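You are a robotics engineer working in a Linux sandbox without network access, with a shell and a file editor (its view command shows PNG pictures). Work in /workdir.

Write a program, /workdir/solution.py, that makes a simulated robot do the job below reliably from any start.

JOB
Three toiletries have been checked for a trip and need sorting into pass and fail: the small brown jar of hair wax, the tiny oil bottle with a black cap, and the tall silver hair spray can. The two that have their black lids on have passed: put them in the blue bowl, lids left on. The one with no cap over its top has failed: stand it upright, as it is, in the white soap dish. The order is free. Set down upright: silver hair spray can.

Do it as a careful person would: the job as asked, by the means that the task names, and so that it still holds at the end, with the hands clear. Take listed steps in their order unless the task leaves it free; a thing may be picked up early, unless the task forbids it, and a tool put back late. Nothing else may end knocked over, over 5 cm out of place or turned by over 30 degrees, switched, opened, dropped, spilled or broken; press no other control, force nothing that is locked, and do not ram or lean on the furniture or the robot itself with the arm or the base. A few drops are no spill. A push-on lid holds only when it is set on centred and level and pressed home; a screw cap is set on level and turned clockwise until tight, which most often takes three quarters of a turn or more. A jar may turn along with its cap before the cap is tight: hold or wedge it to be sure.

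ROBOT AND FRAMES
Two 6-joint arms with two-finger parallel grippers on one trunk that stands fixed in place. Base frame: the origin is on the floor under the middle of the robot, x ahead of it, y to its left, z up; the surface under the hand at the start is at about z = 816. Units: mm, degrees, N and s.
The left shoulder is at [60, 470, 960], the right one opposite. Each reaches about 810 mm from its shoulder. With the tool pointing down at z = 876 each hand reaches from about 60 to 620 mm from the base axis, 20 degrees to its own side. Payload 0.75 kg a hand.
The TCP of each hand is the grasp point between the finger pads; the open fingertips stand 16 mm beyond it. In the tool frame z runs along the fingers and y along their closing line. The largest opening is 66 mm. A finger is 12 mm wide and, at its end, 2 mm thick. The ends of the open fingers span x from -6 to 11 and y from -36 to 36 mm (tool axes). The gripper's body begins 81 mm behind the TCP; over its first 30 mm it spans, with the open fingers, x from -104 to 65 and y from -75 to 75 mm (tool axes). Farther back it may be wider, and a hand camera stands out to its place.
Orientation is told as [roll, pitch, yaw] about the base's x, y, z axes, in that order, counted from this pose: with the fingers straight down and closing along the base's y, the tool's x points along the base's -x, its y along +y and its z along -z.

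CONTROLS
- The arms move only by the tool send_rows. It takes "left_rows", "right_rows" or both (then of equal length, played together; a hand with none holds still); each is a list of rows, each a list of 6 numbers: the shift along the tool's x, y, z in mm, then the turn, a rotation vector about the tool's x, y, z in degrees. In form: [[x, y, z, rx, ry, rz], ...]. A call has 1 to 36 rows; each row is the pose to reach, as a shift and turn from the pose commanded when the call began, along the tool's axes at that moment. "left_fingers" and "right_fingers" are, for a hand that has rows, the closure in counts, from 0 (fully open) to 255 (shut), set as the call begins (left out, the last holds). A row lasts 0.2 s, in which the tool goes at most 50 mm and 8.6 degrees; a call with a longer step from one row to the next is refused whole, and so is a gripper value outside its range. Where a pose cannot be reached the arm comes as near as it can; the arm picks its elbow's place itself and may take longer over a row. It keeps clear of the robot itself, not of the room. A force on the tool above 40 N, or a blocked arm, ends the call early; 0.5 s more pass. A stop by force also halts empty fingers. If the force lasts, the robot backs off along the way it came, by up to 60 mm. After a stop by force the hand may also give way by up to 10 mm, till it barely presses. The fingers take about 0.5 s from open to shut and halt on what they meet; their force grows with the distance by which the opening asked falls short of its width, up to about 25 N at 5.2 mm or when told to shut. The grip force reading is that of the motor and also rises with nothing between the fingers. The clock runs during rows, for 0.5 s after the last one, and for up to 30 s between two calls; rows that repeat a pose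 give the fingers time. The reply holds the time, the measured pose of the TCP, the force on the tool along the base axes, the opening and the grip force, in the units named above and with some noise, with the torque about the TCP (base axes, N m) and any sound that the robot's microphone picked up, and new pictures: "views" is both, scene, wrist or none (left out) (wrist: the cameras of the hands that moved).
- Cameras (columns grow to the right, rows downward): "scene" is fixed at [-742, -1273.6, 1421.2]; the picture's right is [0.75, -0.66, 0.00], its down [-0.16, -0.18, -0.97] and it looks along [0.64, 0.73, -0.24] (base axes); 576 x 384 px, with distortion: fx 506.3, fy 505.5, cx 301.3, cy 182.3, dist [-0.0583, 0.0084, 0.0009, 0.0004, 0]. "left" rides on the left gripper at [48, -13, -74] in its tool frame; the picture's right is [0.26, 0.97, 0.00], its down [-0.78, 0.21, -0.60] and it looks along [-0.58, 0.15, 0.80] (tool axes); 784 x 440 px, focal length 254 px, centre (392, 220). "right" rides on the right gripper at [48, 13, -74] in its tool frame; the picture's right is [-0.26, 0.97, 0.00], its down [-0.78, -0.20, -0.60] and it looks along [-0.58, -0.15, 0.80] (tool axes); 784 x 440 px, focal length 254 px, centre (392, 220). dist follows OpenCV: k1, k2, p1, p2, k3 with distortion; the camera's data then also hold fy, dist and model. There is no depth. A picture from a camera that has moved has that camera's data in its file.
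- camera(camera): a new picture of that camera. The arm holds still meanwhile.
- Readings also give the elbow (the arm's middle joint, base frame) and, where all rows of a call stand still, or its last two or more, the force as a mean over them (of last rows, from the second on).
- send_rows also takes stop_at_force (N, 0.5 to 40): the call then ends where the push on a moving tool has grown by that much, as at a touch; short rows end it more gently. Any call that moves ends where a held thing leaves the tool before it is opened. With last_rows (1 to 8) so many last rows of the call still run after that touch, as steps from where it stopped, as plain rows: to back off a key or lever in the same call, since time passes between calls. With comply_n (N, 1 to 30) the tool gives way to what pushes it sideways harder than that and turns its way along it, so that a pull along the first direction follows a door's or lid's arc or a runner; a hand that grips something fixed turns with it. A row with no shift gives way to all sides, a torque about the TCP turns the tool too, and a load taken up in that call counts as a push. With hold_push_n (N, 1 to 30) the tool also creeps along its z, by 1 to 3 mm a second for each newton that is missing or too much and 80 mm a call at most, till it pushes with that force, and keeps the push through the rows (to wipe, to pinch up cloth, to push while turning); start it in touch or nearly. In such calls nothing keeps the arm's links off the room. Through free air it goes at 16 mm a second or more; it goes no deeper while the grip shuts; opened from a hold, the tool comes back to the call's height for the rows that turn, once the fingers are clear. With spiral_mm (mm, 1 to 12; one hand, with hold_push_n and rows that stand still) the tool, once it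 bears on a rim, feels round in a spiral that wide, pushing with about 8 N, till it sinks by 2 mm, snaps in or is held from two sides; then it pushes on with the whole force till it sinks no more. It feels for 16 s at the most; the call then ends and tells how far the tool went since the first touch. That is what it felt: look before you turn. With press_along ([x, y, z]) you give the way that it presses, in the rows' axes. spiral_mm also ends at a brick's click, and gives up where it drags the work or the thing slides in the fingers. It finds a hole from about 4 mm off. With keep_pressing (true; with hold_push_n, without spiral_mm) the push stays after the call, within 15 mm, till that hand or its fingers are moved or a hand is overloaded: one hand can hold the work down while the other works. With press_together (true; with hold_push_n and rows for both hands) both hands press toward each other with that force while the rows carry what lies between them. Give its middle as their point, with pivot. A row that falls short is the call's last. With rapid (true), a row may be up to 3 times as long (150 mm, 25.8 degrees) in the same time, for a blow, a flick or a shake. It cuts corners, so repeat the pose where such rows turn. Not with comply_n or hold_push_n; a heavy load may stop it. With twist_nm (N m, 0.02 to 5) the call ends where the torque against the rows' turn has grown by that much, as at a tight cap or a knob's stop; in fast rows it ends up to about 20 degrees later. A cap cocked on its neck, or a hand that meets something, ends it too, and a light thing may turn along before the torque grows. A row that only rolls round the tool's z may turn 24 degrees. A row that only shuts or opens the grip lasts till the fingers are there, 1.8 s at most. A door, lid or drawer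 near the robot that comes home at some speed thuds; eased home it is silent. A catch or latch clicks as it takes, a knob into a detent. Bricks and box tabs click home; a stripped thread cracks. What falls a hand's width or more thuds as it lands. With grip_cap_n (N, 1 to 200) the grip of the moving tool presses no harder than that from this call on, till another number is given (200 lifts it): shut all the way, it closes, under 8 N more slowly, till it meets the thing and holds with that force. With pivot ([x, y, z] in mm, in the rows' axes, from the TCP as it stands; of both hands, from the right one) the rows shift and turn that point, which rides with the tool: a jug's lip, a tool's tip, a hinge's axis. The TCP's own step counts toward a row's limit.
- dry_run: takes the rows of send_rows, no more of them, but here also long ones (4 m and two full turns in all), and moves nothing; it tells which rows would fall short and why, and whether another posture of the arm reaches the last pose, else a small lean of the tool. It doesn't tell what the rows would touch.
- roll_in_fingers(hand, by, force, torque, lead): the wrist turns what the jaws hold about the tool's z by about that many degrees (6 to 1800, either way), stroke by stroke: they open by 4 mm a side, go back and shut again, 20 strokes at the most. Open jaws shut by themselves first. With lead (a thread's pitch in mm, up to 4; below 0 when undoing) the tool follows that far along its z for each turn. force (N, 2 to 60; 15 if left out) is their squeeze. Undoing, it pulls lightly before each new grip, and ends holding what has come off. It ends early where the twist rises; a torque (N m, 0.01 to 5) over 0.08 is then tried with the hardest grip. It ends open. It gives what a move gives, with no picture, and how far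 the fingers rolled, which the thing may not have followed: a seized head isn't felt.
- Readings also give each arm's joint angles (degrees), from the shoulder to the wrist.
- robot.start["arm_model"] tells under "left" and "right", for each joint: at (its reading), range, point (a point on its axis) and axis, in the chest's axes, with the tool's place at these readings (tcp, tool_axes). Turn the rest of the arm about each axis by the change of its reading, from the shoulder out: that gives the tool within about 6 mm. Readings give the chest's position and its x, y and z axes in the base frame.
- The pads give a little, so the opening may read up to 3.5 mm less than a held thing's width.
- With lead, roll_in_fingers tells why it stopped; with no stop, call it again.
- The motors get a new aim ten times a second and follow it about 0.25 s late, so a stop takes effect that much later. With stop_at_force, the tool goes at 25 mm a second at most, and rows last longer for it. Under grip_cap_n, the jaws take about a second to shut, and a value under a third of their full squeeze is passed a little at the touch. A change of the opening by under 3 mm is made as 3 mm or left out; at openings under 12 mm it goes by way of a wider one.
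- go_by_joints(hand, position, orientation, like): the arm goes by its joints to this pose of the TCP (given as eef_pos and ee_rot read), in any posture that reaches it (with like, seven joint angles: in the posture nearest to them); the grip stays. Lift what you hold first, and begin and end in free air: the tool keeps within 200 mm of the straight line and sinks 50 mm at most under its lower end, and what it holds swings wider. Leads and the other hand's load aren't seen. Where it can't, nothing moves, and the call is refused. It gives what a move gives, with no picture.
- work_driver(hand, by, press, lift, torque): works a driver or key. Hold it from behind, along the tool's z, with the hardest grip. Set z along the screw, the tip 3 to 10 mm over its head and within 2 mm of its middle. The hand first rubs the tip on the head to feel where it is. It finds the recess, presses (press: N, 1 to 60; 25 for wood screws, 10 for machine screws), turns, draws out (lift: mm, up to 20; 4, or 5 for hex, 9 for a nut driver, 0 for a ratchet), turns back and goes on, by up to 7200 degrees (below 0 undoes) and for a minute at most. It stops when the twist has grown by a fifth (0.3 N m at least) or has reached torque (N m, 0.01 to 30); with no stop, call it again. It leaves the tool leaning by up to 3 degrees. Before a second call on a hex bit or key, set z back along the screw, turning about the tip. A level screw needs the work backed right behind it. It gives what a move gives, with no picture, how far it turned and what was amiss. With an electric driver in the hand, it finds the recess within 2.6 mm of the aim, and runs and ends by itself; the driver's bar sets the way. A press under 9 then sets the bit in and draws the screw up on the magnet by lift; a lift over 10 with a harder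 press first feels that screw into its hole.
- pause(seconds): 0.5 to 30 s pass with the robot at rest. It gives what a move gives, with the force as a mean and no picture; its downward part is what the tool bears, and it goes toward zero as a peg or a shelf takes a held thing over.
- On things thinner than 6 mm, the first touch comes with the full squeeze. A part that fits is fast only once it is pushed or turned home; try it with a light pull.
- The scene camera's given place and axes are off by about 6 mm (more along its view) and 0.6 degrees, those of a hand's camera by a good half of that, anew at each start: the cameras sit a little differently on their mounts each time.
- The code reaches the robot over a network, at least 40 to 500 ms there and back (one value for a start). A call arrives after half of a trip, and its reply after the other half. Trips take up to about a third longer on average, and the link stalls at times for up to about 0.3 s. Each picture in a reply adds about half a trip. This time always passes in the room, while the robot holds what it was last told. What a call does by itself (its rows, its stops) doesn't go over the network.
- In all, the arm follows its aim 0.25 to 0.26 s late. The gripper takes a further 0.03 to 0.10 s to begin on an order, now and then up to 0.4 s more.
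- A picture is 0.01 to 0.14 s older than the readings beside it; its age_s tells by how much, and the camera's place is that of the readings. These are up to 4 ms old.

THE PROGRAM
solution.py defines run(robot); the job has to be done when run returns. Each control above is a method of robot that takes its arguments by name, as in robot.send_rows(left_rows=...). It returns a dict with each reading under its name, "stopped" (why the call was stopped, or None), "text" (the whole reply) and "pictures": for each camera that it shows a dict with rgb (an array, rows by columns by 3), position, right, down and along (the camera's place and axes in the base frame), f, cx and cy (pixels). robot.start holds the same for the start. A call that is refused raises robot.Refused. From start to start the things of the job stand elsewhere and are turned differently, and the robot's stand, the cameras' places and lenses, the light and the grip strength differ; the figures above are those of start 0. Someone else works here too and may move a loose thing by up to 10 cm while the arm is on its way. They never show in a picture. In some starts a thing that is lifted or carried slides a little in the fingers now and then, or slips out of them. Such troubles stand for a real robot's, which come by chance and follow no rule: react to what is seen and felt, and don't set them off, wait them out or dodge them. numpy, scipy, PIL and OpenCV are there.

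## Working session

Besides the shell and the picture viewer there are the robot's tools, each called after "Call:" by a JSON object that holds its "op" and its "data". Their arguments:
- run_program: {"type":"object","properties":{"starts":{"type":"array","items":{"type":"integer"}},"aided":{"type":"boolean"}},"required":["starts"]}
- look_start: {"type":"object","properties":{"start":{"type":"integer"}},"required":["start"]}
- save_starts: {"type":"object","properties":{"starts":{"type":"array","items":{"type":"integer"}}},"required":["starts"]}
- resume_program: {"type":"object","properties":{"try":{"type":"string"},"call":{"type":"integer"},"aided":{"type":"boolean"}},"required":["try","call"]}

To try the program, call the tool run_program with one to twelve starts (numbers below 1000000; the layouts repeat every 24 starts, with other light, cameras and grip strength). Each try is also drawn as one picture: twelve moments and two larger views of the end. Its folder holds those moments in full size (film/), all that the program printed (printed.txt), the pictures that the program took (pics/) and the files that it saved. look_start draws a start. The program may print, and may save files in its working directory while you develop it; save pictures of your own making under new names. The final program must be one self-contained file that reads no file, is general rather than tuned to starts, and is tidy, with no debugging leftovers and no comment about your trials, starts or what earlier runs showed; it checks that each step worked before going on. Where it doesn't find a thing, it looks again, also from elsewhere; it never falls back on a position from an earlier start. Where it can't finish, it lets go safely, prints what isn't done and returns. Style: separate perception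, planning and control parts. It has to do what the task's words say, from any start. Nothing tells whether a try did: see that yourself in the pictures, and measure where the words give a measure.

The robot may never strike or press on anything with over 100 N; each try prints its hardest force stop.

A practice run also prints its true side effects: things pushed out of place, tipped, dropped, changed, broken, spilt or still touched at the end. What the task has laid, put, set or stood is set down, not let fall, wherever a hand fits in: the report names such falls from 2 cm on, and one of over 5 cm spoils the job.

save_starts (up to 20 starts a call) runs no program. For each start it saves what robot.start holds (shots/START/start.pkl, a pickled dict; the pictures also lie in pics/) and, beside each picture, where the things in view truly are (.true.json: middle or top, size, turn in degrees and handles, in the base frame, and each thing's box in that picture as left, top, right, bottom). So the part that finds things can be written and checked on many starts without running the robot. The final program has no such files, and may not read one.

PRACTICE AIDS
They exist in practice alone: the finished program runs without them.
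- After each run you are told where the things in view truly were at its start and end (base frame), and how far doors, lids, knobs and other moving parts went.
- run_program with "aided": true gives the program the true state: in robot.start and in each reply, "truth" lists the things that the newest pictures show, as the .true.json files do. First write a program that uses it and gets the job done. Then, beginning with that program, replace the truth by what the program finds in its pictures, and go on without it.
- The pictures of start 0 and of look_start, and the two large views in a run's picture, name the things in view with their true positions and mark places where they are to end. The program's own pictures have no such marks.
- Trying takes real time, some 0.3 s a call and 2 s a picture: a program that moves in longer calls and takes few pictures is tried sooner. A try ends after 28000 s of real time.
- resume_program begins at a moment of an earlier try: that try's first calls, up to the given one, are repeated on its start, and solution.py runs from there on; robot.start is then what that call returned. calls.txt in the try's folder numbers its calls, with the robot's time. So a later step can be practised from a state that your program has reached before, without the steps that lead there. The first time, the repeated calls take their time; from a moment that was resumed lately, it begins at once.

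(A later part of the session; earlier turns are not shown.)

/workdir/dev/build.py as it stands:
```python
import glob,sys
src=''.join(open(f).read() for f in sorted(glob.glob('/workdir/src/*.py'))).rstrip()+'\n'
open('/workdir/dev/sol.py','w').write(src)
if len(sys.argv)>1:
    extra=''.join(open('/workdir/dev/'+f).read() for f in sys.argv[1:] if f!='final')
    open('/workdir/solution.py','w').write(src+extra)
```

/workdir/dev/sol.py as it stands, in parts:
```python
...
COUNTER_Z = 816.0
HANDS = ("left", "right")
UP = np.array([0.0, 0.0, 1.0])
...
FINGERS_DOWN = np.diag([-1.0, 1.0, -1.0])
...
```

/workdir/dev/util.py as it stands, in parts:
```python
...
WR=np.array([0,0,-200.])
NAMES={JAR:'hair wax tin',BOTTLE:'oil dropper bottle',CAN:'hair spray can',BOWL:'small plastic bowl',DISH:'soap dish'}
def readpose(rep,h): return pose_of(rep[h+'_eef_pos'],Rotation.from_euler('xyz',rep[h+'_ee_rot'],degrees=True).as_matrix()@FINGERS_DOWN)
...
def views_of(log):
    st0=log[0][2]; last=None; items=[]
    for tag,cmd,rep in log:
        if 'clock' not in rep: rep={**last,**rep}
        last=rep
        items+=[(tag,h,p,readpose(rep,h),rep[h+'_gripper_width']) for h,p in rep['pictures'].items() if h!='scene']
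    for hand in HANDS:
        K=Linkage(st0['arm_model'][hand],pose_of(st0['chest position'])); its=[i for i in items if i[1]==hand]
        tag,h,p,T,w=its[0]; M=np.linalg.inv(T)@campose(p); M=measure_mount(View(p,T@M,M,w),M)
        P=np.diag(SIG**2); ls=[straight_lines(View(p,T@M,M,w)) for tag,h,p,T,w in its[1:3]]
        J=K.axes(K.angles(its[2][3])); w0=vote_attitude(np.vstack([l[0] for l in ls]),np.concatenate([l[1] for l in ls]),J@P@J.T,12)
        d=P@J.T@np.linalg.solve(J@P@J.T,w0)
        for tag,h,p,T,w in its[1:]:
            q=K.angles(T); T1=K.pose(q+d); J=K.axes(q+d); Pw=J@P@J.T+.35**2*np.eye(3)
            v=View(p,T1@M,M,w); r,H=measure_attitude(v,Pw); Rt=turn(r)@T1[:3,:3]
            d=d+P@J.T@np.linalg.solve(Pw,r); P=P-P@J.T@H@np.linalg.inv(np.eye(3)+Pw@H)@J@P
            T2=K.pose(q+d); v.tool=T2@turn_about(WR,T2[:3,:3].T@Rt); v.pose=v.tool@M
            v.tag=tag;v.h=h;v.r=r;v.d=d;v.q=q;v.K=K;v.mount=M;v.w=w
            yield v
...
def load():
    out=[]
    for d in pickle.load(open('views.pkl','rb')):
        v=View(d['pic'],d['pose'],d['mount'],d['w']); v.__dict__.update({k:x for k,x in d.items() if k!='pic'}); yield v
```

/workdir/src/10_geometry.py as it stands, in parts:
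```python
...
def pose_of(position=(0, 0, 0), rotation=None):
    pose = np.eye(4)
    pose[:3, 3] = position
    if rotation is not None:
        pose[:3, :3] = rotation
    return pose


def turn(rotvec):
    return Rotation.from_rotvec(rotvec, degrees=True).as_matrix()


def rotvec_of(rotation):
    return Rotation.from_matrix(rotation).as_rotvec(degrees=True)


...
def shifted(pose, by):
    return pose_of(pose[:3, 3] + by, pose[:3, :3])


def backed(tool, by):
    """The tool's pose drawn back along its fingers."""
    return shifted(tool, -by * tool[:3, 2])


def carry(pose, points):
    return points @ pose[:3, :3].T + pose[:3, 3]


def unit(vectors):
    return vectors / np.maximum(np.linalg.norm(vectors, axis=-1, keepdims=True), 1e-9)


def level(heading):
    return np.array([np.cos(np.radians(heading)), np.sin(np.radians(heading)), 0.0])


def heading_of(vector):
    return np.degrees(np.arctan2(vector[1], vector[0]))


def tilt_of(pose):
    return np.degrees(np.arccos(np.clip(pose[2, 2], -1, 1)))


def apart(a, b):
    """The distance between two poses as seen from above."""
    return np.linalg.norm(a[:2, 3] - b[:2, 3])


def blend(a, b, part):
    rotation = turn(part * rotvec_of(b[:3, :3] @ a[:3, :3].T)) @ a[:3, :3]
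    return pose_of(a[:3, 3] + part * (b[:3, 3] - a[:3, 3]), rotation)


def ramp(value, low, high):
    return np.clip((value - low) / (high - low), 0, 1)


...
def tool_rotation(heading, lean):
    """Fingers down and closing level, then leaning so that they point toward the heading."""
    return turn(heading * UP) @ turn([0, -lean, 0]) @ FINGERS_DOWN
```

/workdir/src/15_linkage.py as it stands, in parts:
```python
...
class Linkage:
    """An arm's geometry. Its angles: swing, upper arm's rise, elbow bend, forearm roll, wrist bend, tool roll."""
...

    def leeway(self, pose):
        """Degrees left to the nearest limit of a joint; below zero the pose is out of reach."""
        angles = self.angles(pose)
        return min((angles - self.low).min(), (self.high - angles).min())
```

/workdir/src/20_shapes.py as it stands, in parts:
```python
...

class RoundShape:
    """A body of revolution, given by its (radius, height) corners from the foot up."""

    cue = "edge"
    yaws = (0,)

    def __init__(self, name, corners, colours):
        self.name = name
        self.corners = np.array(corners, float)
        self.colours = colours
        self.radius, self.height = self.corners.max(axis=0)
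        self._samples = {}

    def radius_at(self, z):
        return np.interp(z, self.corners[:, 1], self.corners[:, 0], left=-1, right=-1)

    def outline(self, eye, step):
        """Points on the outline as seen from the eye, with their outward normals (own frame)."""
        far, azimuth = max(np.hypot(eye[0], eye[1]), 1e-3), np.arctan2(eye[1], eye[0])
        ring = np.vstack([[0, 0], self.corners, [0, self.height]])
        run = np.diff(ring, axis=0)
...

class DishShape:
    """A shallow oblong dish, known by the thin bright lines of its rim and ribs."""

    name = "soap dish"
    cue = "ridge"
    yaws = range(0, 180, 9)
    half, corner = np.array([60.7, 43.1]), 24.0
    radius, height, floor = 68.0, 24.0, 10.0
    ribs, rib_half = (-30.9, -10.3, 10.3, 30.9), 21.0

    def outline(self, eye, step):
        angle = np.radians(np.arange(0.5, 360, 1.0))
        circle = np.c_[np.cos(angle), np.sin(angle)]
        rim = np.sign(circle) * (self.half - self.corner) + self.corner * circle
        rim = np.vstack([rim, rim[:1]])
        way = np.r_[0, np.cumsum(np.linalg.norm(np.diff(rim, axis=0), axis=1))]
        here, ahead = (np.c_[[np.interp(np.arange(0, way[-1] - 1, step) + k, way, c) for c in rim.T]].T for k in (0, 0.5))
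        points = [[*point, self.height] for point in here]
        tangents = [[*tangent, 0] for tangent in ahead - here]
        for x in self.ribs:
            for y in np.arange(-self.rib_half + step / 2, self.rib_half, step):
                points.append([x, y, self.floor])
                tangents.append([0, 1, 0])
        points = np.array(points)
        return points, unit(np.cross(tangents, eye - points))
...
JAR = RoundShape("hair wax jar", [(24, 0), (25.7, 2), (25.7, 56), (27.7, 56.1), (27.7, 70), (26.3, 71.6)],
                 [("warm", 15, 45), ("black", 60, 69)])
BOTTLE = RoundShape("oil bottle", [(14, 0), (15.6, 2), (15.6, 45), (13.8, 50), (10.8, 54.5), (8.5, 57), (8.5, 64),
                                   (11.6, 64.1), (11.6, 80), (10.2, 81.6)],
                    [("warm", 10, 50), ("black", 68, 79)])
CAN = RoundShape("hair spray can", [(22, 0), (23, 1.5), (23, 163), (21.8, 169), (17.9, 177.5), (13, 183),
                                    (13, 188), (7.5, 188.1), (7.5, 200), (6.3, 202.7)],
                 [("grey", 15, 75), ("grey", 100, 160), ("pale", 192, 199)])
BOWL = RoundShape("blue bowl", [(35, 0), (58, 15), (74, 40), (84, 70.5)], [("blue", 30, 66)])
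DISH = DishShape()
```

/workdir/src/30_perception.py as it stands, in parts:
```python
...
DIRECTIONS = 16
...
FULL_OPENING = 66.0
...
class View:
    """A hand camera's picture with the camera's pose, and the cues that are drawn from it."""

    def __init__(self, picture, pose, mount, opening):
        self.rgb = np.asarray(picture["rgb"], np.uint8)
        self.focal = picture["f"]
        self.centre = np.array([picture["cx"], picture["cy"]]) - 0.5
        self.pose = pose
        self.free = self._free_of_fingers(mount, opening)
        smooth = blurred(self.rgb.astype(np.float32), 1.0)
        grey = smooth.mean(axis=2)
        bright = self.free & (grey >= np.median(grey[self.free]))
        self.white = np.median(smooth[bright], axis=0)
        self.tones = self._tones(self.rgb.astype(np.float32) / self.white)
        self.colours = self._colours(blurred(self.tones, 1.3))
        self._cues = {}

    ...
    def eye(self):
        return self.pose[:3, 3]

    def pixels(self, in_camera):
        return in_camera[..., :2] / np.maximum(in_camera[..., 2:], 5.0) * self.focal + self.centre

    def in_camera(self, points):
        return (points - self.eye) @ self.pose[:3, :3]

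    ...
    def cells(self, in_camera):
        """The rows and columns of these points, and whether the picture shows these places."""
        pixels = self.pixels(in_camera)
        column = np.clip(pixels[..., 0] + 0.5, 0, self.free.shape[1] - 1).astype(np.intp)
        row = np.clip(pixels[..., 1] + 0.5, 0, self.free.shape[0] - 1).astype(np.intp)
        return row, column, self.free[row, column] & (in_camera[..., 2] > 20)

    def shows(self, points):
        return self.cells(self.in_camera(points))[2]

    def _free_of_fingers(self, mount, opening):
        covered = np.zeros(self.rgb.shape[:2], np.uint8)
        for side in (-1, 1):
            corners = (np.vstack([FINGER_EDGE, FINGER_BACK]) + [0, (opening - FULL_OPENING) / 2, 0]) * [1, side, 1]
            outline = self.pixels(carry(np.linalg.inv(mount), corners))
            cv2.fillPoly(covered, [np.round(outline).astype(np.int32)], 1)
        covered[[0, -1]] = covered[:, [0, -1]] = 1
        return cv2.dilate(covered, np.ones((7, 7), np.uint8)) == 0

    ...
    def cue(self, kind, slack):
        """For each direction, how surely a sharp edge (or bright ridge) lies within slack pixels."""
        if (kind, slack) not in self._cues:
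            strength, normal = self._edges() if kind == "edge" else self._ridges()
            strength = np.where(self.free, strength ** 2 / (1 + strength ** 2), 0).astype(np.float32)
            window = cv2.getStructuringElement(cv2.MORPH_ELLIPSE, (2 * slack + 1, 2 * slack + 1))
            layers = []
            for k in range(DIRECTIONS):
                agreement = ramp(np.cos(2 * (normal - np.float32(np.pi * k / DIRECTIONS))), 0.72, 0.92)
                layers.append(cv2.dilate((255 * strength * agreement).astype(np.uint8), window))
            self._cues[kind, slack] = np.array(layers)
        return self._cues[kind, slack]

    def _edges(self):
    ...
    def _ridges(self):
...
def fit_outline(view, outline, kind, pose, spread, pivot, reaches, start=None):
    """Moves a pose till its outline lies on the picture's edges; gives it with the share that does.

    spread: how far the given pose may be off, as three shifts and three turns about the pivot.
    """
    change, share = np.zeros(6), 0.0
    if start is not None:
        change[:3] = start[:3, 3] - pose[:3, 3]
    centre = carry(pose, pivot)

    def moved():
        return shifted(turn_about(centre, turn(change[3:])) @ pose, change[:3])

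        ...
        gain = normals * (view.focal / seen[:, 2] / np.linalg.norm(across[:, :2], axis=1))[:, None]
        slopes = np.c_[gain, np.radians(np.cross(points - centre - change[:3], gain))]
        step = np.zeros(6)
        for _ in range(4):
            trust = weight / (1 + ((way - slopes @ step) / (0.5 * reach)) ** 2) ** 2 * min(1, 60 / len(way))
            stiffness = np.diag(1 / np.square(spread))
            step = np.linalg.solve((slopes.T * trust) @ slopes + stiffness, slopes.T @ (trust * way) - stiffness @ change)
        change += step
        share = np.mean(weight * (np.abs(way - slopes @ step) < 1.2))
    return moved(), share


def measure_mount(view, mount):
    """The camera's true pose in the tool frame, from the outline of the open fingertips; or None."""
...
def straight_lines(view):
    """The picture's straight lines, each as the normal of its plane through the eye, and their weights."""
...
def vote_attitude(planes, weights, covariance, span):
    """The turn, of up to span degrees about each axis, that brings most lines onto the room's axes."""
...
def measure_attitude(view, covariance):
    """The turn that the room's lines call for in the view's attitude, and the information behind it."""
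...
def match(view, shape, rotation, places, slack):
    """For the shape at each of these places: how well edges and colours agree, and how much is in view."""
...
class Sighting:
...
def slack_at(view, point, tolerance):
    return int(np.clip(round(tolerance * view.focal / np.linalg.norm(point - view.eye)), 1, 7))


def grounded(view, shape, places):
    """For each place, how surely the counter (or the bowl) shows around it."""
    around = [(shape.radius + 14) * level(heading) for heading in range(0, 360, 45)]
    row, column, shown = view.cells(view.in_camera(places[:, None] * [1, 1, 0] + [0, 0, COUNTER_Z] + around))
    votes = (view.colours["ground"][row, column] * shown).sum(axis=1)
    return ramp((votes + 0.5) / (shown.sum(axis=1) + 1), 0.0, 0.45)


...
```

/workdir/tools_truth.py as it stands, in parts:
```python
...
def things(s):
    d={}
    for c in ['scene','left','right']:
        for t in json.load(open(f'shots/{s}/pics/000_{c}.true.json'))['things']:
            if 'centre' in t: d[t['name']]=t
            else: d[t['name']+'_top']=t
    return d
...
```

View /workdir/view/a.png

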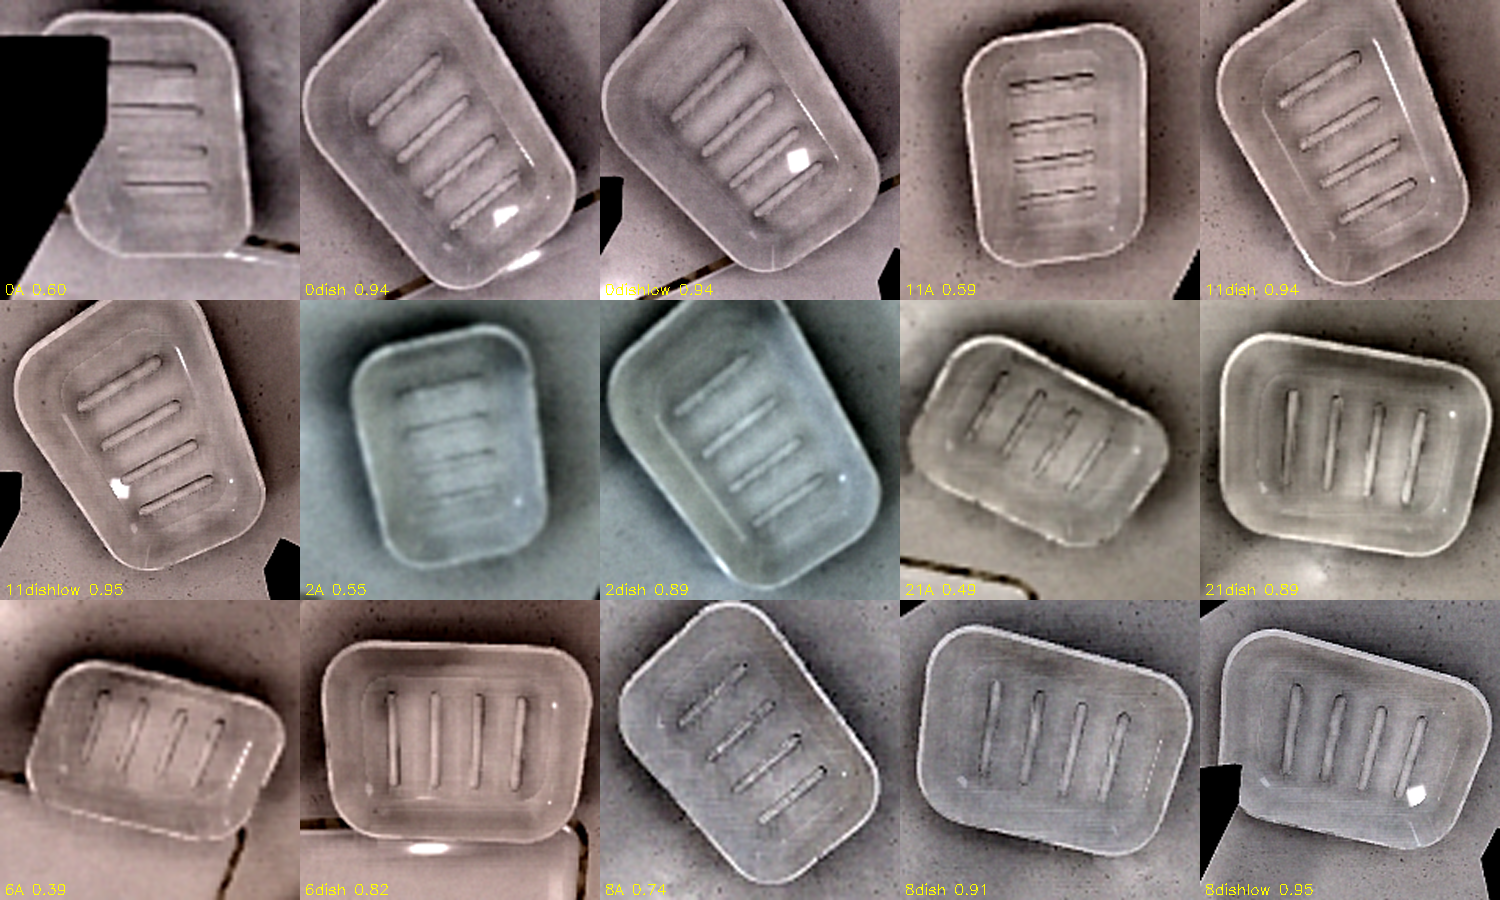

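```bash
cd /workdir && python3 - <<'EOF'
p='/workdir/src/20_shapes.py'; s=open(p).read()
s=s.replace('''class RoundShape:
    """A body of revolution, given by its (radius, height) corners from the foot up."""

    cue = "edge"
    yaws = (0,)

    def __init__(self, name, corners, colours):
        self.name = name
        self.corners = np.array(corners, float)
        self.colours = colours
        self.radius, self.height = self.corners.max(axis=0)
        self._samples = {}
''','''class Shape:
    """A thing of the job. Its own frame has the origin in the middle of its foot, and z along its axis."""

    radius = height = 0.0

    def middle(self, pose):
        return pose[:3, 3] + self.height / 2 * pose[:3, 2]

    def distance(self, points):
        """From these points (own frame) to the cylinder round the thing; below zero inside."""
        beyond = np.c_[np.hypot(points[:, 0], points[:, 1]) - self.radius,
                       np.abs(points[:, 2] - self.height / 2) - self.height / 2]
        return np.linalg.norm(beyond.clip(min=0), axis=1) + beyond.max(axis=1).clip(max=0)


class RoundShape(Shape):
    """A body of revolution, given by its (radius, height) corners from the foot up.

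    colours: bands of its side as (name, from, to); the last one is also its top's.
    grip: the height at which to take it.
    """

    cue = "edge"
    yaws = (0,)

    def __init__(self, name, corners, colours, grip=None):
        self.name, self.colours, self.grip = name, colours, grip
        self.corners = np.array(corners, float)
        self.radius, self.height = self.corners.max(axis=0)
        heights = np.r_[self.corners[:, 1], np.arange(20, self.height, 20)]
        self.surface = np.array([self.radius_at(z) * level(heading) + z * UP
                                 for z in heights for heading in range(0, 360, 30)])
        self._samples = {}

    @property
    def width(self):
        return 2 * self.radius_at(self.grip)
''')
s=s.replace('''class DishShape:
''','''class BowlShape(RoundShape):
    """A round shape that is open at the top."""

    inside = np.array([(0, 10), (32, 10), (55, 20), (71, 42), (82, 70.5)])

    def floor_at(self, radius):
        return np.interp(radius, *self.inside.T)

    def distance(self, points):
        radii = np.arange(0, self.inside[-1, 0] + 0.1, 2.0)
        return np.hypot(np.hypot(points[:, :1], points[:, 1:2]) - radii, points[:, 2:] - self.floor_at(radii)).min(axis=1) - 2

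    def holds(self, pose, shape, thing):
        place = carry(np.linalg.inv(pose), shape.middle(thing))
        return np.hypot(*place[:2]) < self.radius - 18 and place[2] < self.height + 15


class DishShape(Shape):
''')
s=s.replace('''    ribs, rib_half = (-30.9, -10.3, 10.3, 30.9), 21.0
''','''    ribs, rib_half = (-30.9, -10.3, 10.3, 30.9), 21.0

    def floor_at(self, radius):
        return np.full_like(radius, self.floor)

    def holds(self, pose, shape, thing):
        foot = carry(np.linalg.inv(pose), thing[:3, 3])
        return tilt_of(thing) < 6 and np.all(np.abs(foot[:2]) < self.half - shape.radius - 10)
''')
s=s.replace('("black", 60, 69)])','("black", 60, 69)], grip=38)').replace('("black", 68, 79)])','("black", 68, 79)], grip=34)').replace('("pale", 192, 199)])','("pale", 192, 199)], grip=143)')
s=s.replace('BOWL = RoundShape(','BOWL = BowlShape(')
s+='''GOALS = {JAR: BOWL, BOTTLE: BOWL, CAN: DISH}
SHAPES = (JAR, CAN, BOTTLE, BOWL, DISH)
'''
open(p,'w').write(s)

p='/workdir/src/30_perception.py'; s=open(p).read()
s=s.replace('''    def __init__(self, picture, pose, mount, opening):
        self.rgb = np.asarray(picture["rgb"], np.uint8)''','''    def __init__(self, picture, pose, mount, opening):
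        self.rgb = np.ascontiguousarray(picture["rgb"], np.uint8)''')
s=s.replace("self.free = self._free_of_fingers(mount, opening)","self.free = self._fingerless = self._free_of_fingers(mount, opening)")
s=s.replace('''    def _free_of_fingers(self''','''    def without(self, solids):
        """The same view, less what these solids cover; each is given by points of its surface."""
        covered = np.zeros(self.free.shape, np.uint8)
        for seen in map(self.in_camera, solids):
            corners = np.round(self.pixels(seen[seen[:, 2] > 8])).astype(np.int32)
            if len(corners) > 2:
                cv2.fillConvexPoly(covered, cv2.convexHull(corners), 1)
        part = copy.copy(self)
        part.free = self.free & (cv2.dilate(covered, np.ones((9, 9), np.uint8)) == 0)
        return part

    def _free_of_fingers(self''')
s=s.replace('''        if (kind, slack) not in self._cues:
            strength, normal = self._edges() if kind == "edge" else self._ridges()
            strength = np.where(self.free, strength ** 2 / (1 + strength ** 2), 0).astype(np.float32)
            window = cv2.getStructuringElement(cv2.MORPH_ELLIPSE, (2 * slack + 1, 2 * slack + 1))
            layers = []
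            for k in range(DIRECTIONS):
                agreement = ramp(np.cos(2 * (normal - np.float32(np.pi * k / DIRECTIONS))), 0.72, 0.92)
                layers.append(cv2.dilate((255 * strength * agreement).astype(np.uint8), window))
            self._cues[kind, slack] = np.array(layers)
        return self._cues[kind, slack]
''','''        if (kind, 0) not in self._cues:
            strength, normal = self._edges() if kind == "edge" else self._ridges()
            strength = np.where(self._fingerless, 255 * strength ** 2 / (1 + strength ** 2), 0).astype(np.float32)
            agreements = (ramp(np.cos(2 * (normal - np.float32(np.pi * k / DIRECTIONS))), 0.72, 0.92)
                          for k in range(DIRECTIONS))
            self._cues[kind, 0] = [(strength * agreement).astype(np.uint8) for agreement in agreements]
        if (kind, slack) not in self._cues:
            window = cv2.getStructuringElement(cv2.MORPH_ELLIPSE, (2 * slack + 1, 2 * slack + 1))
            self._cues[kind, slack] = np.array([cv2.dilate(layer, window) for layer in self._cues[kind, 0]])
        return self._cues[kind, slack]
''')
# fit_outline: discount one-sided fits
s=s.replace('''    """Moves a pose till its outline lies on the picture's edges; gives it with the share that does.

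''','''    """Moves a pose till its outline lies on the picture's edges; gives it with the share that does.

    The share counts for less where it all lies on one side.
''')
s=s.replace('''        share = np.mean(weight * (np.abs(way - slopes @ step) < 1.2))
''','''        hits = weight * (np.abs(way - slopes @ step) < 1.2)
        share = hits.mean() * ramp(np.linalg.norm(hits @ unit(across[:, :2])) / (hits.sum() + 1e-6), 1.0, 0.65)
''')
i=s.index('def grounded(')
s=s[:i]+'''def grounded(view, shape, middles):
    """For each place of the shape's middle, how surely the counter (or the bowl) shows around it."""
    around = [(shape.radius + 14) * level(heading) for heading in range(0, 360, 45)]
    row, column, shown = view.cells(view.in_camera(middles[:, None] * [1, 1, 0] + [0, 0, COUNTER_Z] + around))
    votes = (view.colours["ground"][row, column] * shown).sum(axis=1)
    return ramp((votes + 0.5) / (shown.sum(axis=1) + 1), 0.0, 0.45)


def refine(view, shape, pose, spread):
    """Fits the shape to the picture from a near guess."""
    distance = np.linalg.norm(shape.middle(pose) - view.eye)
    step = max(2.0, distance / 130, shape.radius / 16)
    reach = float(np.clip(600 / distance, 2, 5))
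    pose, share = fit_outline(view, lambda eye: shape.outline(eye, step), shape.cue, pose, spread,
                              shape.height / 2 * UP, (reach, 0.7 * reach, 1.5, 1.0))
    edges, colour, in_view = match(view, shape, pose[:3, :3], pose[None, :3, 3], slack_at(view, pose[:3, 3], 1.5))
    return Sighting(pose, np.sqrt(share * edges[0]) * colour[0], in_view[0])


def grid(centre, span, step):
    """Points this far apart within span (x, y, z) of the centre."""
    axes = [np.arange(-(reach // gap), reach // gap + 1) * gap for reach, gap in zip(span, step * np.array([1, 1, 2]))]
    return centre + np.stack(np.meshgrid(*axes), -1).reshape(-1, 3)


def search(view, shape, centre, span, rotations, step=4.0, keep=5, spread=(20, 20, 10, 0.3, 0.3, 5), held=False):
    """Sightings of the shape with its middle within span (x, y, z) of the centre, the best first."""
    middles = grid(centre, span, step)
    middles = middles[np.any([view.shows(middles + part * shape.height * rotations[0][:, 2])
                              for part in (-0.5, 0, 0.5)] + [view.shows(middles + shape.radius * level(heading))
                                                             for heading in range(0, 360, 90)], axis=0) | held]
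    if not len(middles):
        return []
    slack = slack_at(view, middles[np.linalg.norm(middles - centre, axis=1).argmin()], 0.65 * step)
    scores = []
    for rotation in rotations:
        edges, colour, in_view = match(view, shape, rotation, middles - shape.height / 2 * rotation[:, 2], slack)
        scores.append(edges * colour * ramp(in_view, 0.1, 0.7) ** 0.5)
    best, scores = np.argmax(scores, axis=0), np.max(scores, axis=0) * (1 if held else grounded(view, shape, middles))
    sightings = []
    while len(sightings) < keep and scores.max() > 0.2:
        middle, rotation = middles[scores.argmax()], rotations[best[scores.argmax()]]
        sighting = refine(view, shape, pose_of(middle - shape.height / 2 * rotation[:, 2], rotation), spread)
        sighting.quality *= 1 if held else grounded(view, shape, shape.middle(sighting.pose)[None])[0]
        sightings.append(sighting)
        scores[np.linalg.norm(middles - middle, axis=1) < 3.5 * step] = 0
    return sorted(sightings, key=lambda sighting: -sighting.worth)
'''
open(p,'w').write(s)
EOF
cat > src/35_scene.py <<'EOF'


@dataclass
class Shot:
    """A hand camera's picture, with the tool's pose as read and the fingers' opening."""
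    picture: dict
    reading: np.ndarray
    opening: float


class Calibration:
    """How an arm's readings differ from the truth, as learnt from its pictures."""

    PRIOR = np.diag(np.square([1.2, 1.0, 1.0, 3.0, 1.8, 2.2]))
    DRIFT = np.diag(np.square([0.05, 0.1, 0.1, 0.25, 0.25, 0.25]))

    def __init__(self, linkage, shot):
        self.linkage = linkage
        self.offsets, self.covariance, self.shift = np.zeros(6), self.PRIOR, np.zeros(3)
        axes = np.column_stack([shot.picture[axis] for axis in ("right", "down", "along")])
        self.mount = np.linalg.inv(shot.reading) @ pose_of(shot.picture["position"], axes)

    def true(self, reading):
        return shifted(self.linkage.pose(self.linkage.angles(reading) + self.offsets), self.shift)

    def angles_for(self, tool):
        """The joint angles that are read when the tool truly has this pose."""
        return self.linkage.angles(shifted(tool, -self.shift)) - self.offsets

    def view(self, shot):
        return View(shot.picture, self.true(shot.reading) @ self.mount, self.mount, shot.opening)

    def begin(self, shots):
        """Finds the camera's mount from the open fingers, and the joints' offsets from the room's lines."""
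        mounts = [measure_mount(self.view(shot), self.mount) for shot in shots]
        places = [mount[:3, 3] for mount in mounts if mount is not None]
        if places:
            self.mount = pose_of(np.median(places, axis=0), self.mount[:3, :3])
        planes, weights = map(np.concatenate, zip(*(straight_lines(self.view(shot)) for shot in shots)))
        axes = self.linkage.axes(self.linkage.angles(shots[-1].reading))
        spread = axes @ self.covariance @ axes.T
        self.offsets = self.covariance @ axes.T @ np.linalg.solve(spread, vote_attitude(planes, weights, spread, 12))
        for shot in shots:
            self.learn(shot, self.view(shot))

    def learn(self, shot, view):
        """A Kalman step on the joints' offsets. Gives the camera's pose after it."""
        covariance = self.covariance + self.DRIFT
        axes = self.linkage.axes(self.linkage.angles(shot.reading) + self.offsets)
        spread = axes @ covariance @ axes.T
        change, information = measure_attitude(view, spread)
        self.offsets = self.offsets + covariance @ axes.T @ np.linalg.solve(spread, change)
        gain = covariance @ axes.T @ information @ np.linalg.inv(np.eye(3) + spread @ information)
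        self.covariance = covariance - gain @ axes @ covariance
        return self.true(shot.reading) @ self.mount


WORK_MIDDLE, WORK_SPAN = np.array([390.0, 40.0, COUNTER_Z]), (230, 460, 0)
FAINT, SURE = 0.33, 0.55


def find_standing(view, shape):
    return search(view, shape, WORK_MIDDLE + shape.height / 2 * UP, WORK_SPAN, [turn(yaw * UP) for yaw in shape.yaws])


def find_fallen(view, shape):
    lying = [turn(heading * UP) @ turn([0, 90, 0]) for heading in range(0, 360, 6 if shape is CAN else 12)]
    return search(view, shape, WORK_MIDDLE + shape.radius * UP, WORK_SPAN, lying, step=5.0, spread=(20, 20, 6, 1, 1, 8))


def find_near(view, shape, pose, tipped=0.3):
    """Looks for the shape close to this pose; tipped is how far it may have tilted."""
    yaws = (0,) if shape in (BOWL, *GOALS) and tilt_of(pose) < 45 else (-6, 0, 6)
    rotations = [turn(yaw * UP) @ pose[:3, :3] for yaw in yaws]
    return search(view, shape, shape.middle(pose), (24, 24, 12), rotations, step=3.0, keep=2,
                  spread=(15, 15, 10, tipped, tipped, 5))


def find_held(view, shape, pose, tool):
    """The pose of a held thing, which may have slid and swung about the fingers' closing line; or None."""
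    swings = [turn(angle * tool[:3, 1]) @ pose[:3, :3] for angle in range(-12, 13, 3)]
    found = search(view, shape, shape.middle(pose) - 6 * UP, (10, 10, 12), swings, step=2.0, keep=2,
                   spread=(4, 4, 4, 3, 3, 3), held=True)
    return found[0].pose if found and found[0].quality > FAINT else None


class Scene:
    """Where the things are thought to be, and how far that is trusted."""

    def __init__(self):
        self.poses = {}
        self.trust = dict.fromkeys(SHAPES, 0.0)

    def note(self, shape, pose, trust):
        self.poses[shape], self.trust[shape] = pose, trust

    def forget(self, shape):
        self.poses.pop(shape, None)
        self.trust[shape] = 0.0

    def sure(self, shape):
        return self.trust[shape] >= SURE

    def in_goal(self, shape):
        goal = GOALS.get(shape)
        return goal in self.poses and shape in self.poses and goal.holds(self.poses[goal], shape, self.poses[shape])

    def offset_of(self, views):
        """The shift that brings what an arm's views show onto the counter, and onto what is known already."""
        heights, misses = [], []
        for view in views:
            for shape in SHAPES:
                for sighting in find_standing(view, shape)[:1]:
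                    if sighting.worth >= SURE:
                        heights.append(COUNTER_Z - sighting.pose[2, 3])
                        if self.sure(shape) and apart(self.poses[shape], sighting.pose) < 70:
                            misses.append((self.poses[shape] - sighting.pose)[:2, 3])
        return np.r_[np.median(misses or [[0, 0]], axis=0), np.median(heights or [0])]

    def update(self, view, shapes, wanted=(), fallen=False):
        """Takes in a view; gives those of the shapes that it shows."""
        return [shape for shape in shapes if self._follow(self._unhidden(view, shape), shape, shape in wanted, fallen)]

    def _unhidden(self, view, shape):
        def far(other):
            return np.linalg.norm(other.middle(self.poses[other]) - view.eye)

        limit = far(shape) if shape in GOALS and shape in self.poses else np.inf
        return view.without([carry(self.poses[other], other.surface) for other in GOALS
                             if other is not shape and self.sure(other) and far(other) < limit])

    def _follow(self, view, shape, wanted, fallen):
        """Looks for the shape where it was last and, if it is missed there or wanted, all over the view."""
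        if shape in self.poses:
            pose = self.poses[shape]
            in_view = match(view, shape, pose[:3, :3], pose[None, :3, 3], 1)[2][0]
            clarity = ramp(in_view, 0.4, 0.9) * ramp(np.linalg.norm(shape.middle(pose) - view.eye), 520, 380)
            if wanted or clarity > 0:
                for sighting in find_near(view, shape, pose, 6 if self.in_goal(shape) else 0.3)[:1]:
                    if sighting.quality > (0.4 if self.sure(shape) else SURE) and sighting.worth > 0.25:
                        self.note(shape, sighting.pose, max(sighting.worth, self.trust[shape]))
                        return True
                self.trust[shape] *= 1 - 0.5 * clarity
            if self.sure(shape) and not wanted and shape is not CAN:
                return False
        found = find_standing(view, shape) + (find_fallen(view, shape) if fallen and wanted and shape in GOALS else [])
        found = [sighting for sighting in found if not self._taken(shape, sighting.pose)]
        best = max(found, key=lambda sighting: sighting.worth, default=None)
        if best is None or best.worth < max(FAINT, min(self.trust[shape], SURE + 0.05)):
            return False
        self.note(shape, best.pose, best.worth)
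        return self.sure(shape)

    def _taken(self, shape, pose):
        """Whether another thing is surely where this one seems to be."""
        middle = shape.middle(pose)[None]
        return any(other.distance(carry(np.linalg.inv(self.poses[other]), middle))[0] < min(shape.radius, 25) - 8
                   for other in GOALS if other is not shape and GOALS[other] is not shape and self.sure(other))

    def clearance(self, points, but=()):
        """The least distance from these points to the things."""
        return min((shape.distance(carry(np.linalg.inv(pose), points)).min()
                    for shape, pose in self.poses.items() if shape not in but), default=np.inf)
EOF
cat > src/40_planning.py <<'EOF'


# ---------------------------------------------------------------- planning

SAFE_Z = COUNTER_Z + CAN.height + 48
CLUTTER_Z = COUNTER_Z + 35
PAD_MIDDLE = np.array([2.5, 0.0, 0.0])
FINGER_SECTIONS = ((16, -2, 9, 3), (3, -6, 12, 7), (-10, -11, 15, 12), (-24, -16, 17, 19),
                   (-36, -20, 17, 35), (-50, -25, 17, 42), (-66, -25, 17, 42))
HAND_BODY = np.array([[x, y, z] for x in np.linspace(-104, 65, 8) for y in np.linspace(-75, 75, 7) for z in (-81, -140, -200)]
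                     + [[x, y, z] for x, z in ((64, -61), (82, -82)) for y in (-35, 0, 35)])


def hand_points(opening):
    """Points all over the gripper, in the tool frame."""
    fingers = [[x, side * (opening / 2 + y), z] for z, low, high, thick in FINGER_SECTIONS
               for x in (low, high) for y in (0, thick / 2, thick) for side in (-1, 1)]
    return np.vstack([fingers, HAND_BODY])


def park_pose(side):
    return pose_of([295, 420 * side, 1135], tool_rotation(0, 0))


def survey_poses(side):
    return [pose_of([x, 55 + 215 * side, z], tool_rotation(0, lean)) for x, z, lean in ((320, 1165, 17), (270, 1180, -3))]


def search_spots(near):
    spots = grid(WORK_MIDDLE, (130, 400, 0), 130.0)
    return sorted(spots[::1], key=lambda spot: np.linalg.norm(spot - near))


def hover_over(tool):
    """The pose on the line of approach from which the hand clears the tallest thing."""
    hover = backed(tool, np.clip((SAFE_Z - tool[2, 3]) / max(-tool[2, 2], 0.1), 120, 300))
    return shifted(hover, max(0, SAFE_Z - hover[2, 3]) * UP)


@dataclass
class Grasp:
    """A way to take a thing: the tool's heading and lean."""
    heading: float
    lean: float

    def tool(self, shape, pose):
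        if tilt_of(pose) > 45:
            axis = heading_of(pose[:3, 2])
            heading = axis + 180 * round((self.heading - axis) / 180)
        else:
            heading = self.heading
        point = carry(pose, shape.grip * UP)
        point[2] = max(point[2], COUNTER_Z + 23)
        rotation = tool_rotation(heading, self.lean)
        return pose_of(point - rotation @ PAD_MIDDLE, rotation)


class Planner:
    """Chooses poses and ways for an arm that keep within its reach and clear of the things."""

    def __init__(self, scene):
        self.scene = scene

    def _strain(self, arm, tools, points, but=()):
        """How near these poses bring the joints to their limits and the points to things; inf if too near."""
        leeway = min(arm.leeway(tool) for tool in tools)
        if leeway < 2:
            return np.inf
        swept = np.vstack([carry(tool, points) for tool in tools])
        gap = self.scene.clearance(swept, but)
        if gap < 3 or swept[:, 2].min() < COUNTER_Z:
            return np.inf
        return 3 * max(0, 12 - leeway) + 4 * max(0, 25 - gap)

    def grasps(self, arm, shape):
        """The ways in which the arm can take the thing, the easiest first, each with its cost."""
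        pose, points = self.scene.poses[shape], hand_points(FULL_OPENING)
        ahead = arm.heading_to(shape.middle(pose))
        if tilt_of(pose) > 45:
            options = [Grasp(heading_of(pose[:3, 2]) + back, lean) for back in (0, 180) for lean in range(-42, 43, 7)]
        else:
            options = [Grasp(ahead + aside, lean) for aside in range(-90, 91, 15) for lean in range(0, 55, 6)]
        rated = []
        for grasp in options:
            tool = grasp.tool(shape, pose)
            tools = [backed(tool, by) for by in (0, 25, 50, 80, 120)] + [hover_over(tool)]
            aside = abs((grasp.heading - ahead + 180) % 360 - 180)
            rated.append((self._strain(arm, tools, points, [shape]) + 0.4 * aside + abs(grasp.lean - 12), grasp))
        return sorted((pair for pair in rated if pair[0] < np.inf), key=lambda pair: pair[0])

    def spots(self, arm, shape):
        """Places in its goal for the thing, each with its cost. The first thing in the bowl leaves room for the next."""
        goal = self.scene.poses[GOALS[shape]]
        if GOALS[shape] is DISH:
            return [(0, goal[:3, 3])]
        ahead = arm.heading_to(goal[:3, 3])
        if not any(self.scene.in_goal(other) for other in (JAR, BOTTLE) if other is not shape):
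            return [(0, goal[:3, 3] + (42 - shape.radius) * level(ahead))]
        return [(3 * out + 0.1 * abs(aside), goal[:3, 3] + out * level(ahead + 180 + aside))
                for out in range(12, 55, 4) for aside in range(-180, 180, 20)]

    def placing(self, arm, shape, in_hand, attitude, spots, support=None):
        """The easiest pose of the tool that rests the held thing on one of the spots, and its cost; or None."""
        if shape is CAN or tilt_of(pose_of(rotation=attitude)) < 45:
            attitude = righted(attitude)
        points = hand_points(release_opening(shape))
        facing = heading_of((attitude @ in_hand[:3, :3].T)[:, 1]) - 90
        best = None
        for cost, spot in sorted(spots, key=lambda pair: pair[0]):
            for aside in sorted(range(-90, 91, 15), key=abs):
                if best and best[0] <= cost + 0.4 * abs(aside):
                    break
                rotation = turn((arm.heading_to(spot) + aside - facing) * UP) @ attitude
                pose = self.resting(shape, rotation, spot, support)
                if self.scene.clearance(carry(pose, shape.surface), [shape, support]) < 4:
                    continue
                tool = pose @ np.linalg.inv(in_hand)
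                tools = [tool, shifted(tool, 40 * UP), shifted(tool, 80 * UP), backed(tool, 40), backed(tool, 90)]
                total = cost + 0.4 * abs(aside) + self._strain(arm, tools, points, [shape])
                if total < (best[0] if best else np.inf):
                    best = total, tool
        return best

    def resting(self, shape, rotation, spot, support):
        """The pose of the thing with its middle over the spot, as low as the support or the counter lets it be."""
        pose = pose_of(spot * [1, 1, 0] - shape.height / 2 * rotation[:, 2], rotation)
        points, floor = carry(pose, shape.surface), COUNTER_Z
        if support:
            base = self.scene.poses[support][:3, 3]
            floor = base[2] + support.floor_at(np.linalg.norm((points - base)[:, :2], axis=1))
        return shifted(pose, (floor - points[:, 2]).max() * UP)

    def vantage(self, arm, point, height):
        """A pose with the tool at this height from which the camera has the point in clear view."""
        for lean in range(4, 61, 4):
            rotation = tool_rotation(arm.heading_to(point), lean)
            sight, camera = rotation @ turn([0, -11, 0])[:, 2], rotation @ arm.calibration.mount[:3, 3]
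            tool = pose_of(point + sight * (height + camera[2] - point[2]) / sight[2] - camera, rotation)
            if arm.leeway(tool) > 8:
                return tool
        return None

    @staticmethod
    def lifted(arm, tool, height):
        """The pose raised to this height, and drawn in toward the shoulder as far as the arm needs."""
        tool = shifted(tool, max(0, height - tool[2, 3]) * UP)
        inward = -level(arm.heading_to(tool[:3, 3]))
        options = [shifted(tool, by * inward) for by in range(0, 200, 10)]
        return next((option for option in options if arm.leeway(option) > 4), tool)

    def route(self, arm, goal):
        """Up, across and down to the goal: an empty hand over all things, a load as low as clears them."""
        start = arm.pose
        height = max(start[2, 3], goal[2, 3]) if arm.load is None else min(start[2, 3], goal[2, 3])
        if arm.load is None:
            height = max(height, SAFE_Z)
        else:
            points = np.vstack([hand_points(arm.opening), carry(arm.in_hand, arm.load.surface)])
            for height in np.arange(height, SAFE_Z + 150, 10):
                ends = self.lifted(arm, start, height), self.lifted(arm, goal, height)
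                swept = np.vstack([carry(blend(*ends, part), points) for part in np.linspace(0, 1, 16)])
                if swept[:, 2].min() > CLUTTER_Z + 20 and self.scene.clearance(swept, [arm.load]) > 22:
                    break
        return [self.lifted(arm, start, height), self.lifted(arm, goal, height), goal]


def righted(rotation):
    """The rotation, tipped the shortest way till its z is upright."""
    return turn(unit(np.cross(rotation[:, 2], UP)) * tilt_of(pose_of(rotation=rotation))) @ rotation


def release_opening(shape):
    return min(shape.width + 18, FULL_OPENING)
EOF
cat > src/50_control.py <<'EOF'


# ---------------------------------------------------------------- control

class Setback(Exception):
    """A step did not work out."""


class Arm:
    """Moves an arm to true poses. Its joints are soft and stick, so the pose that is sent leads the one wanted."""

    SAG = np.array([[0, 0.16, -0.21, 0, 0, 0], [0, 0.18, 0.10, 0, 0, 0]])
    FRICTION = np.array([[0.1, 0.75, 0.4, 0.1, 0.2, 0.1], [0, 0.14, 0.08, 0, 0, 0]])
    FAST, CARRY, SLOW = 26.0, 16.0, 7.0

    def __init__(self, robot, hand):
        start = robot.start
        self.robot, self.hand, self.side = robot, hand, 1 if hand == "left" else -1
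        self.linkage = Linkage(start["arm_model"][hand], pose_of(start["chest position"]))
        self.load = self.in_hand = None
        self._read(start)
        self.sent, self.bias = self.reading, np.zeros(6)
        self.calibration = Calibration(self.linkage, Shot(start["pictures"][hand], self.reading, self.opening))

    @property
    def pose(self):
        return self.calibration.true(self.reading)

    def leeway(self, tool):
        return self.linkage.leeway(self.calibration.angles_for(tool), shifted(tool, -self.calibration.shift))

    def heading_to(self, point):
        return heading_of(point - self.linkage.shoulder)

    def _read(self, reply):
        rotation = Rotation.from_euler("xyz", reply[f"{self.hand}_ee_rot"], degrees=True).as_matrix()
        self.reading = pose_of(reply[f"{self.hand}_eef_pos"], rotation @ FINGERS_DOWN)
        self.opening = reply[f"{self.hand}_gripper_width"]

    def _send(self, poses, **options):
        steps = np.linalg.inv(self.sent) @ np.array(poses)
        rows = np.c_[steps[:, :3, 3], rotvec_of(steps[:, :3, :3])].round(3).tolist()
        reply = self.robot.send_rows(**{f"{self.hand}_rows": rows}, **options)
        self._read(reply)
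        self.sent = self.reading if reply["stopped"] else poses[-1]
        if self.load and self.opening < 0.5 * self.load.width:
            raise Setback(f"the {self.load.name} slipped out of the fingers")
        if reply["stopped"]:
            raise Setback(f"the {self.hand} arm stopped: {reply['stopped']}")
        return reply

    def _dead_band(self, angles):
        """By how much the sent angles lead the read ones at rest: the middle and the half width of the range."""
        stretch = np.linalg.norm((self.linkage.pose(angles)[:3, 3] - self.linkage.shoulder)[:2]) / 100 - 4
        return [1, stretch] @ self.SAG + self.bias, [1, stretch] @ self.FRICTION

    def _leg(self, start, goal, pace):
        """Poses from start to goal, eased at both ends; the tool turns as its joints would have it."""
        first, last = self.calibration.angles_for(start), self.calibration.angles_for(goal)

        def attitude(part):
            return self.linkage.pose(first + part * (last - first) + self.calibration.offsets)[:3, :3]

        turning = sum(np.linalg.norm(rotvec_of(attitude(k / 8).T @ attitude((k + 1) / 8))) for k in range(8))
        way = goal[:3, 3] - start[:3, 3]
        count = int(np.ceil(max(np.linalg.norm(way) / pace, turning / 4, 0.1))) + 1
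        parts = 0.5 - 0.5 * np.cos(np.pi * np.arange(1, count + 1) / count)
        return [pose_of(start[:3, 3] + part * way, attitude(part)) for part in parts]

    def move(self, *waypoints, pace=None):
        pace = pace or (self.CARRY if self.load else self.FAST)
        corners = [self.pose]
        for waypoint in waypoints:
            if not np.allclose(waypoint, corners[-1], atol=1e-3):
                corners.append(waypoint)
        angles = self.linkage.angles(self.reading)
        middle, half = self._dead_band(angles)
        lead = self.linkage.angles(self.sent) - angles - middle
        side = np.clip(lead / half, -1, 1)
        self.bias = self.bias + lead - side * half
        poses = []
        for start, goal in zip(corners, corners[1:]):
            for tool in self._leg(start, goal, pace):
                before, angles = angles, self.calibration.angles_for(tool)
                side = np.clip(side + (angles - before) / 0.1, -1, 1)
                middle, half = self._dead_band(angles)
                poses.append(self.linkage.pose(angles + middle + side * half))
        for first in range(0, len(poses), 36):
            self._send(poses[first:first + 36])

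    def miss(self, goal):
        """From the tool to the goal, along the tool's axes."""
        return carry(np.linalg.inv(self.pose), goal[:3, 3])

    def settle(self, goal, tolerance):
        """Corrects the pose till it is within tolerance (along the tool's x, y, z) of the goal; tells whether it is."""
        for _ in range(4):
            if np.all(np.abs(self.miss(goal)) < tolerance):
                return True
            self.move(goal, pace=self.SLOW)
        return np.all(np.abs(self.miss(goal)) < tolerance)

    def touch_down(self, goal):
        """Lowers the load, which is expected to bear at this pose, till the arm sinks no further."""
        for _ in range(12):
            height = self.pose[2, 3]
            self.move(shifted(goal, (height - 4 - goal[2, 3]) * UP), pace=self.SLOW)
            if self.pose[2, 3] > height - 1.3 and height < goal[2, 3] + 14:
                return
        raise Setback(f"the {self.load.name} did not come to rest")

    def grip(self, opening):
        self._send([self.sent] * 3, **{f"{self.hand}_fingers": round(255 * (1 - opening / FULL_OPENING))})

    def shoot(self):
        reply = self._send([self.sent], views="wrist")
        return Shot(reply["pictures"][self.hand], self.reading, self.opening)
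EOF
python3 - <<'EOF'
p='/workdir/src/15_linkage.py'; s=open(p).read()
i=s.index('    def leeway')
s=s[:i]+'''    def leeway(self, angles):
        """Degrees left to the nearest limit of a joint; below zero the pose is out of reach."""
        return min((angles - self.low).min(), (self.high - angles).min())
'''
open(p,'w').write(s)
p='/workdir/src/50_control.py'; s=open(p).read()
s=s.replace('''        return self.linkage.leeway(self.calibration.angles_for(tool), shifted(tool, -self.calibration.shift))
''','''        angles = self.calibration.angles_for(tool)
        return min(self.linkage.leeway(angles), self.linkage.leeway(angles + self.calibration.offsets))
''')
open(p,'w').write(s)
EOF
cat > src/60_job.py <<'EOF'


# ---------------------------------------------------------------- the job

class Job:
    def __init__(self, robot):
        self.arms = [Arm(robot, hand) for hand in HANDS]
        self.scene = Scene()
        self.planner = Planner(self.scene)
        self.done = set()

    def look(self, arm, *wanted, fallen=False):
        """Takes a picture and learns from it about the arm, its load and the scene; tells if it shows what is wanted."""
        shot = arm.shoot()
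        view = arm.calibration.view(shot)
        if arm.load:
            pose = find_held(view, arm.load, arm.pose @ arm.in_hand, arm.pose)
            if pose is not None:
                arm.in_hand = np.linalg.inv(arm.pose) @ pose
            view = view.without([carry(arm.pose @ arm.in_hand, arm.load.surface)])
        view.pose = arm.calibration.learn(shot, view)
        seen = self.scene.update(view, [shape for shape in SHAPES if shape is not arm.load], wanted, fallen)
        return all(shape in seen for shape in wanted)

    def park(self, arm):
        goal = park_pose(arm.side)
        if np.linalg.norm(arm.miss(goal)) > 60:
            arm.move(*self.planner.route(arm, goal))

    def travel(self, arm, goal):
        for other in self.arms:
            if other is not arm:
                self.park(other)
        arm.move(*self.planner.route(arm, goal))

    def nearest(self, point):
        return min(self.arms, key=lambda arm: np.linalg.norm(point - arm.linkage.shoulder))

    def survey(self):
        for arm in self.arms:
            arm.move(self.planner.lifted(arm, arm.pose, SAFE_Z + 50))
        for arm in self.arms:
            shots = []
            for pose in survey_poses(arm.side):
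                arm.move(pose)
                shots.append(arm.shoot())
            arm.calibration.begin(shots)
            arm.calibration.shift = self.scene.offset_of([arm.calibration.view(shot) for shot in shots])
            for shot in shots:
                self.scene.update(arm.calibration.view(shot), SHAPES)

    def find(self, shape, arm=None):
        """Looks from place to place till the thing is surely seen, first where it seems to be."""
        poses = self.scene.poses
        spots, visited = search_spots(poses[shape][:3, 3] if shape in poses else WORK_MIDDLE), []
        while not self.scene.sure(shape):
            if shape in poses and all(np.linalg.norm(shape.middle(poses[shape]) - spot) > 40 for spot in visited):
                spots.insert(0, shape.middle(poses[shape]))
            if not spots:
                raise Setback(f"the {shape.name} is nowhere to be seen")
            visited.append(spots.pop(0))
            looker = arm or self.nearest(visited[-1])
            vantage = self.planner.vantage(looker, visited[-1], SAFE_Z + 50)
            if vantage is not None:
                self.travel(looker, vantage)
                self.look(looker, shape, fallen=True)

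    def next_thing(self):
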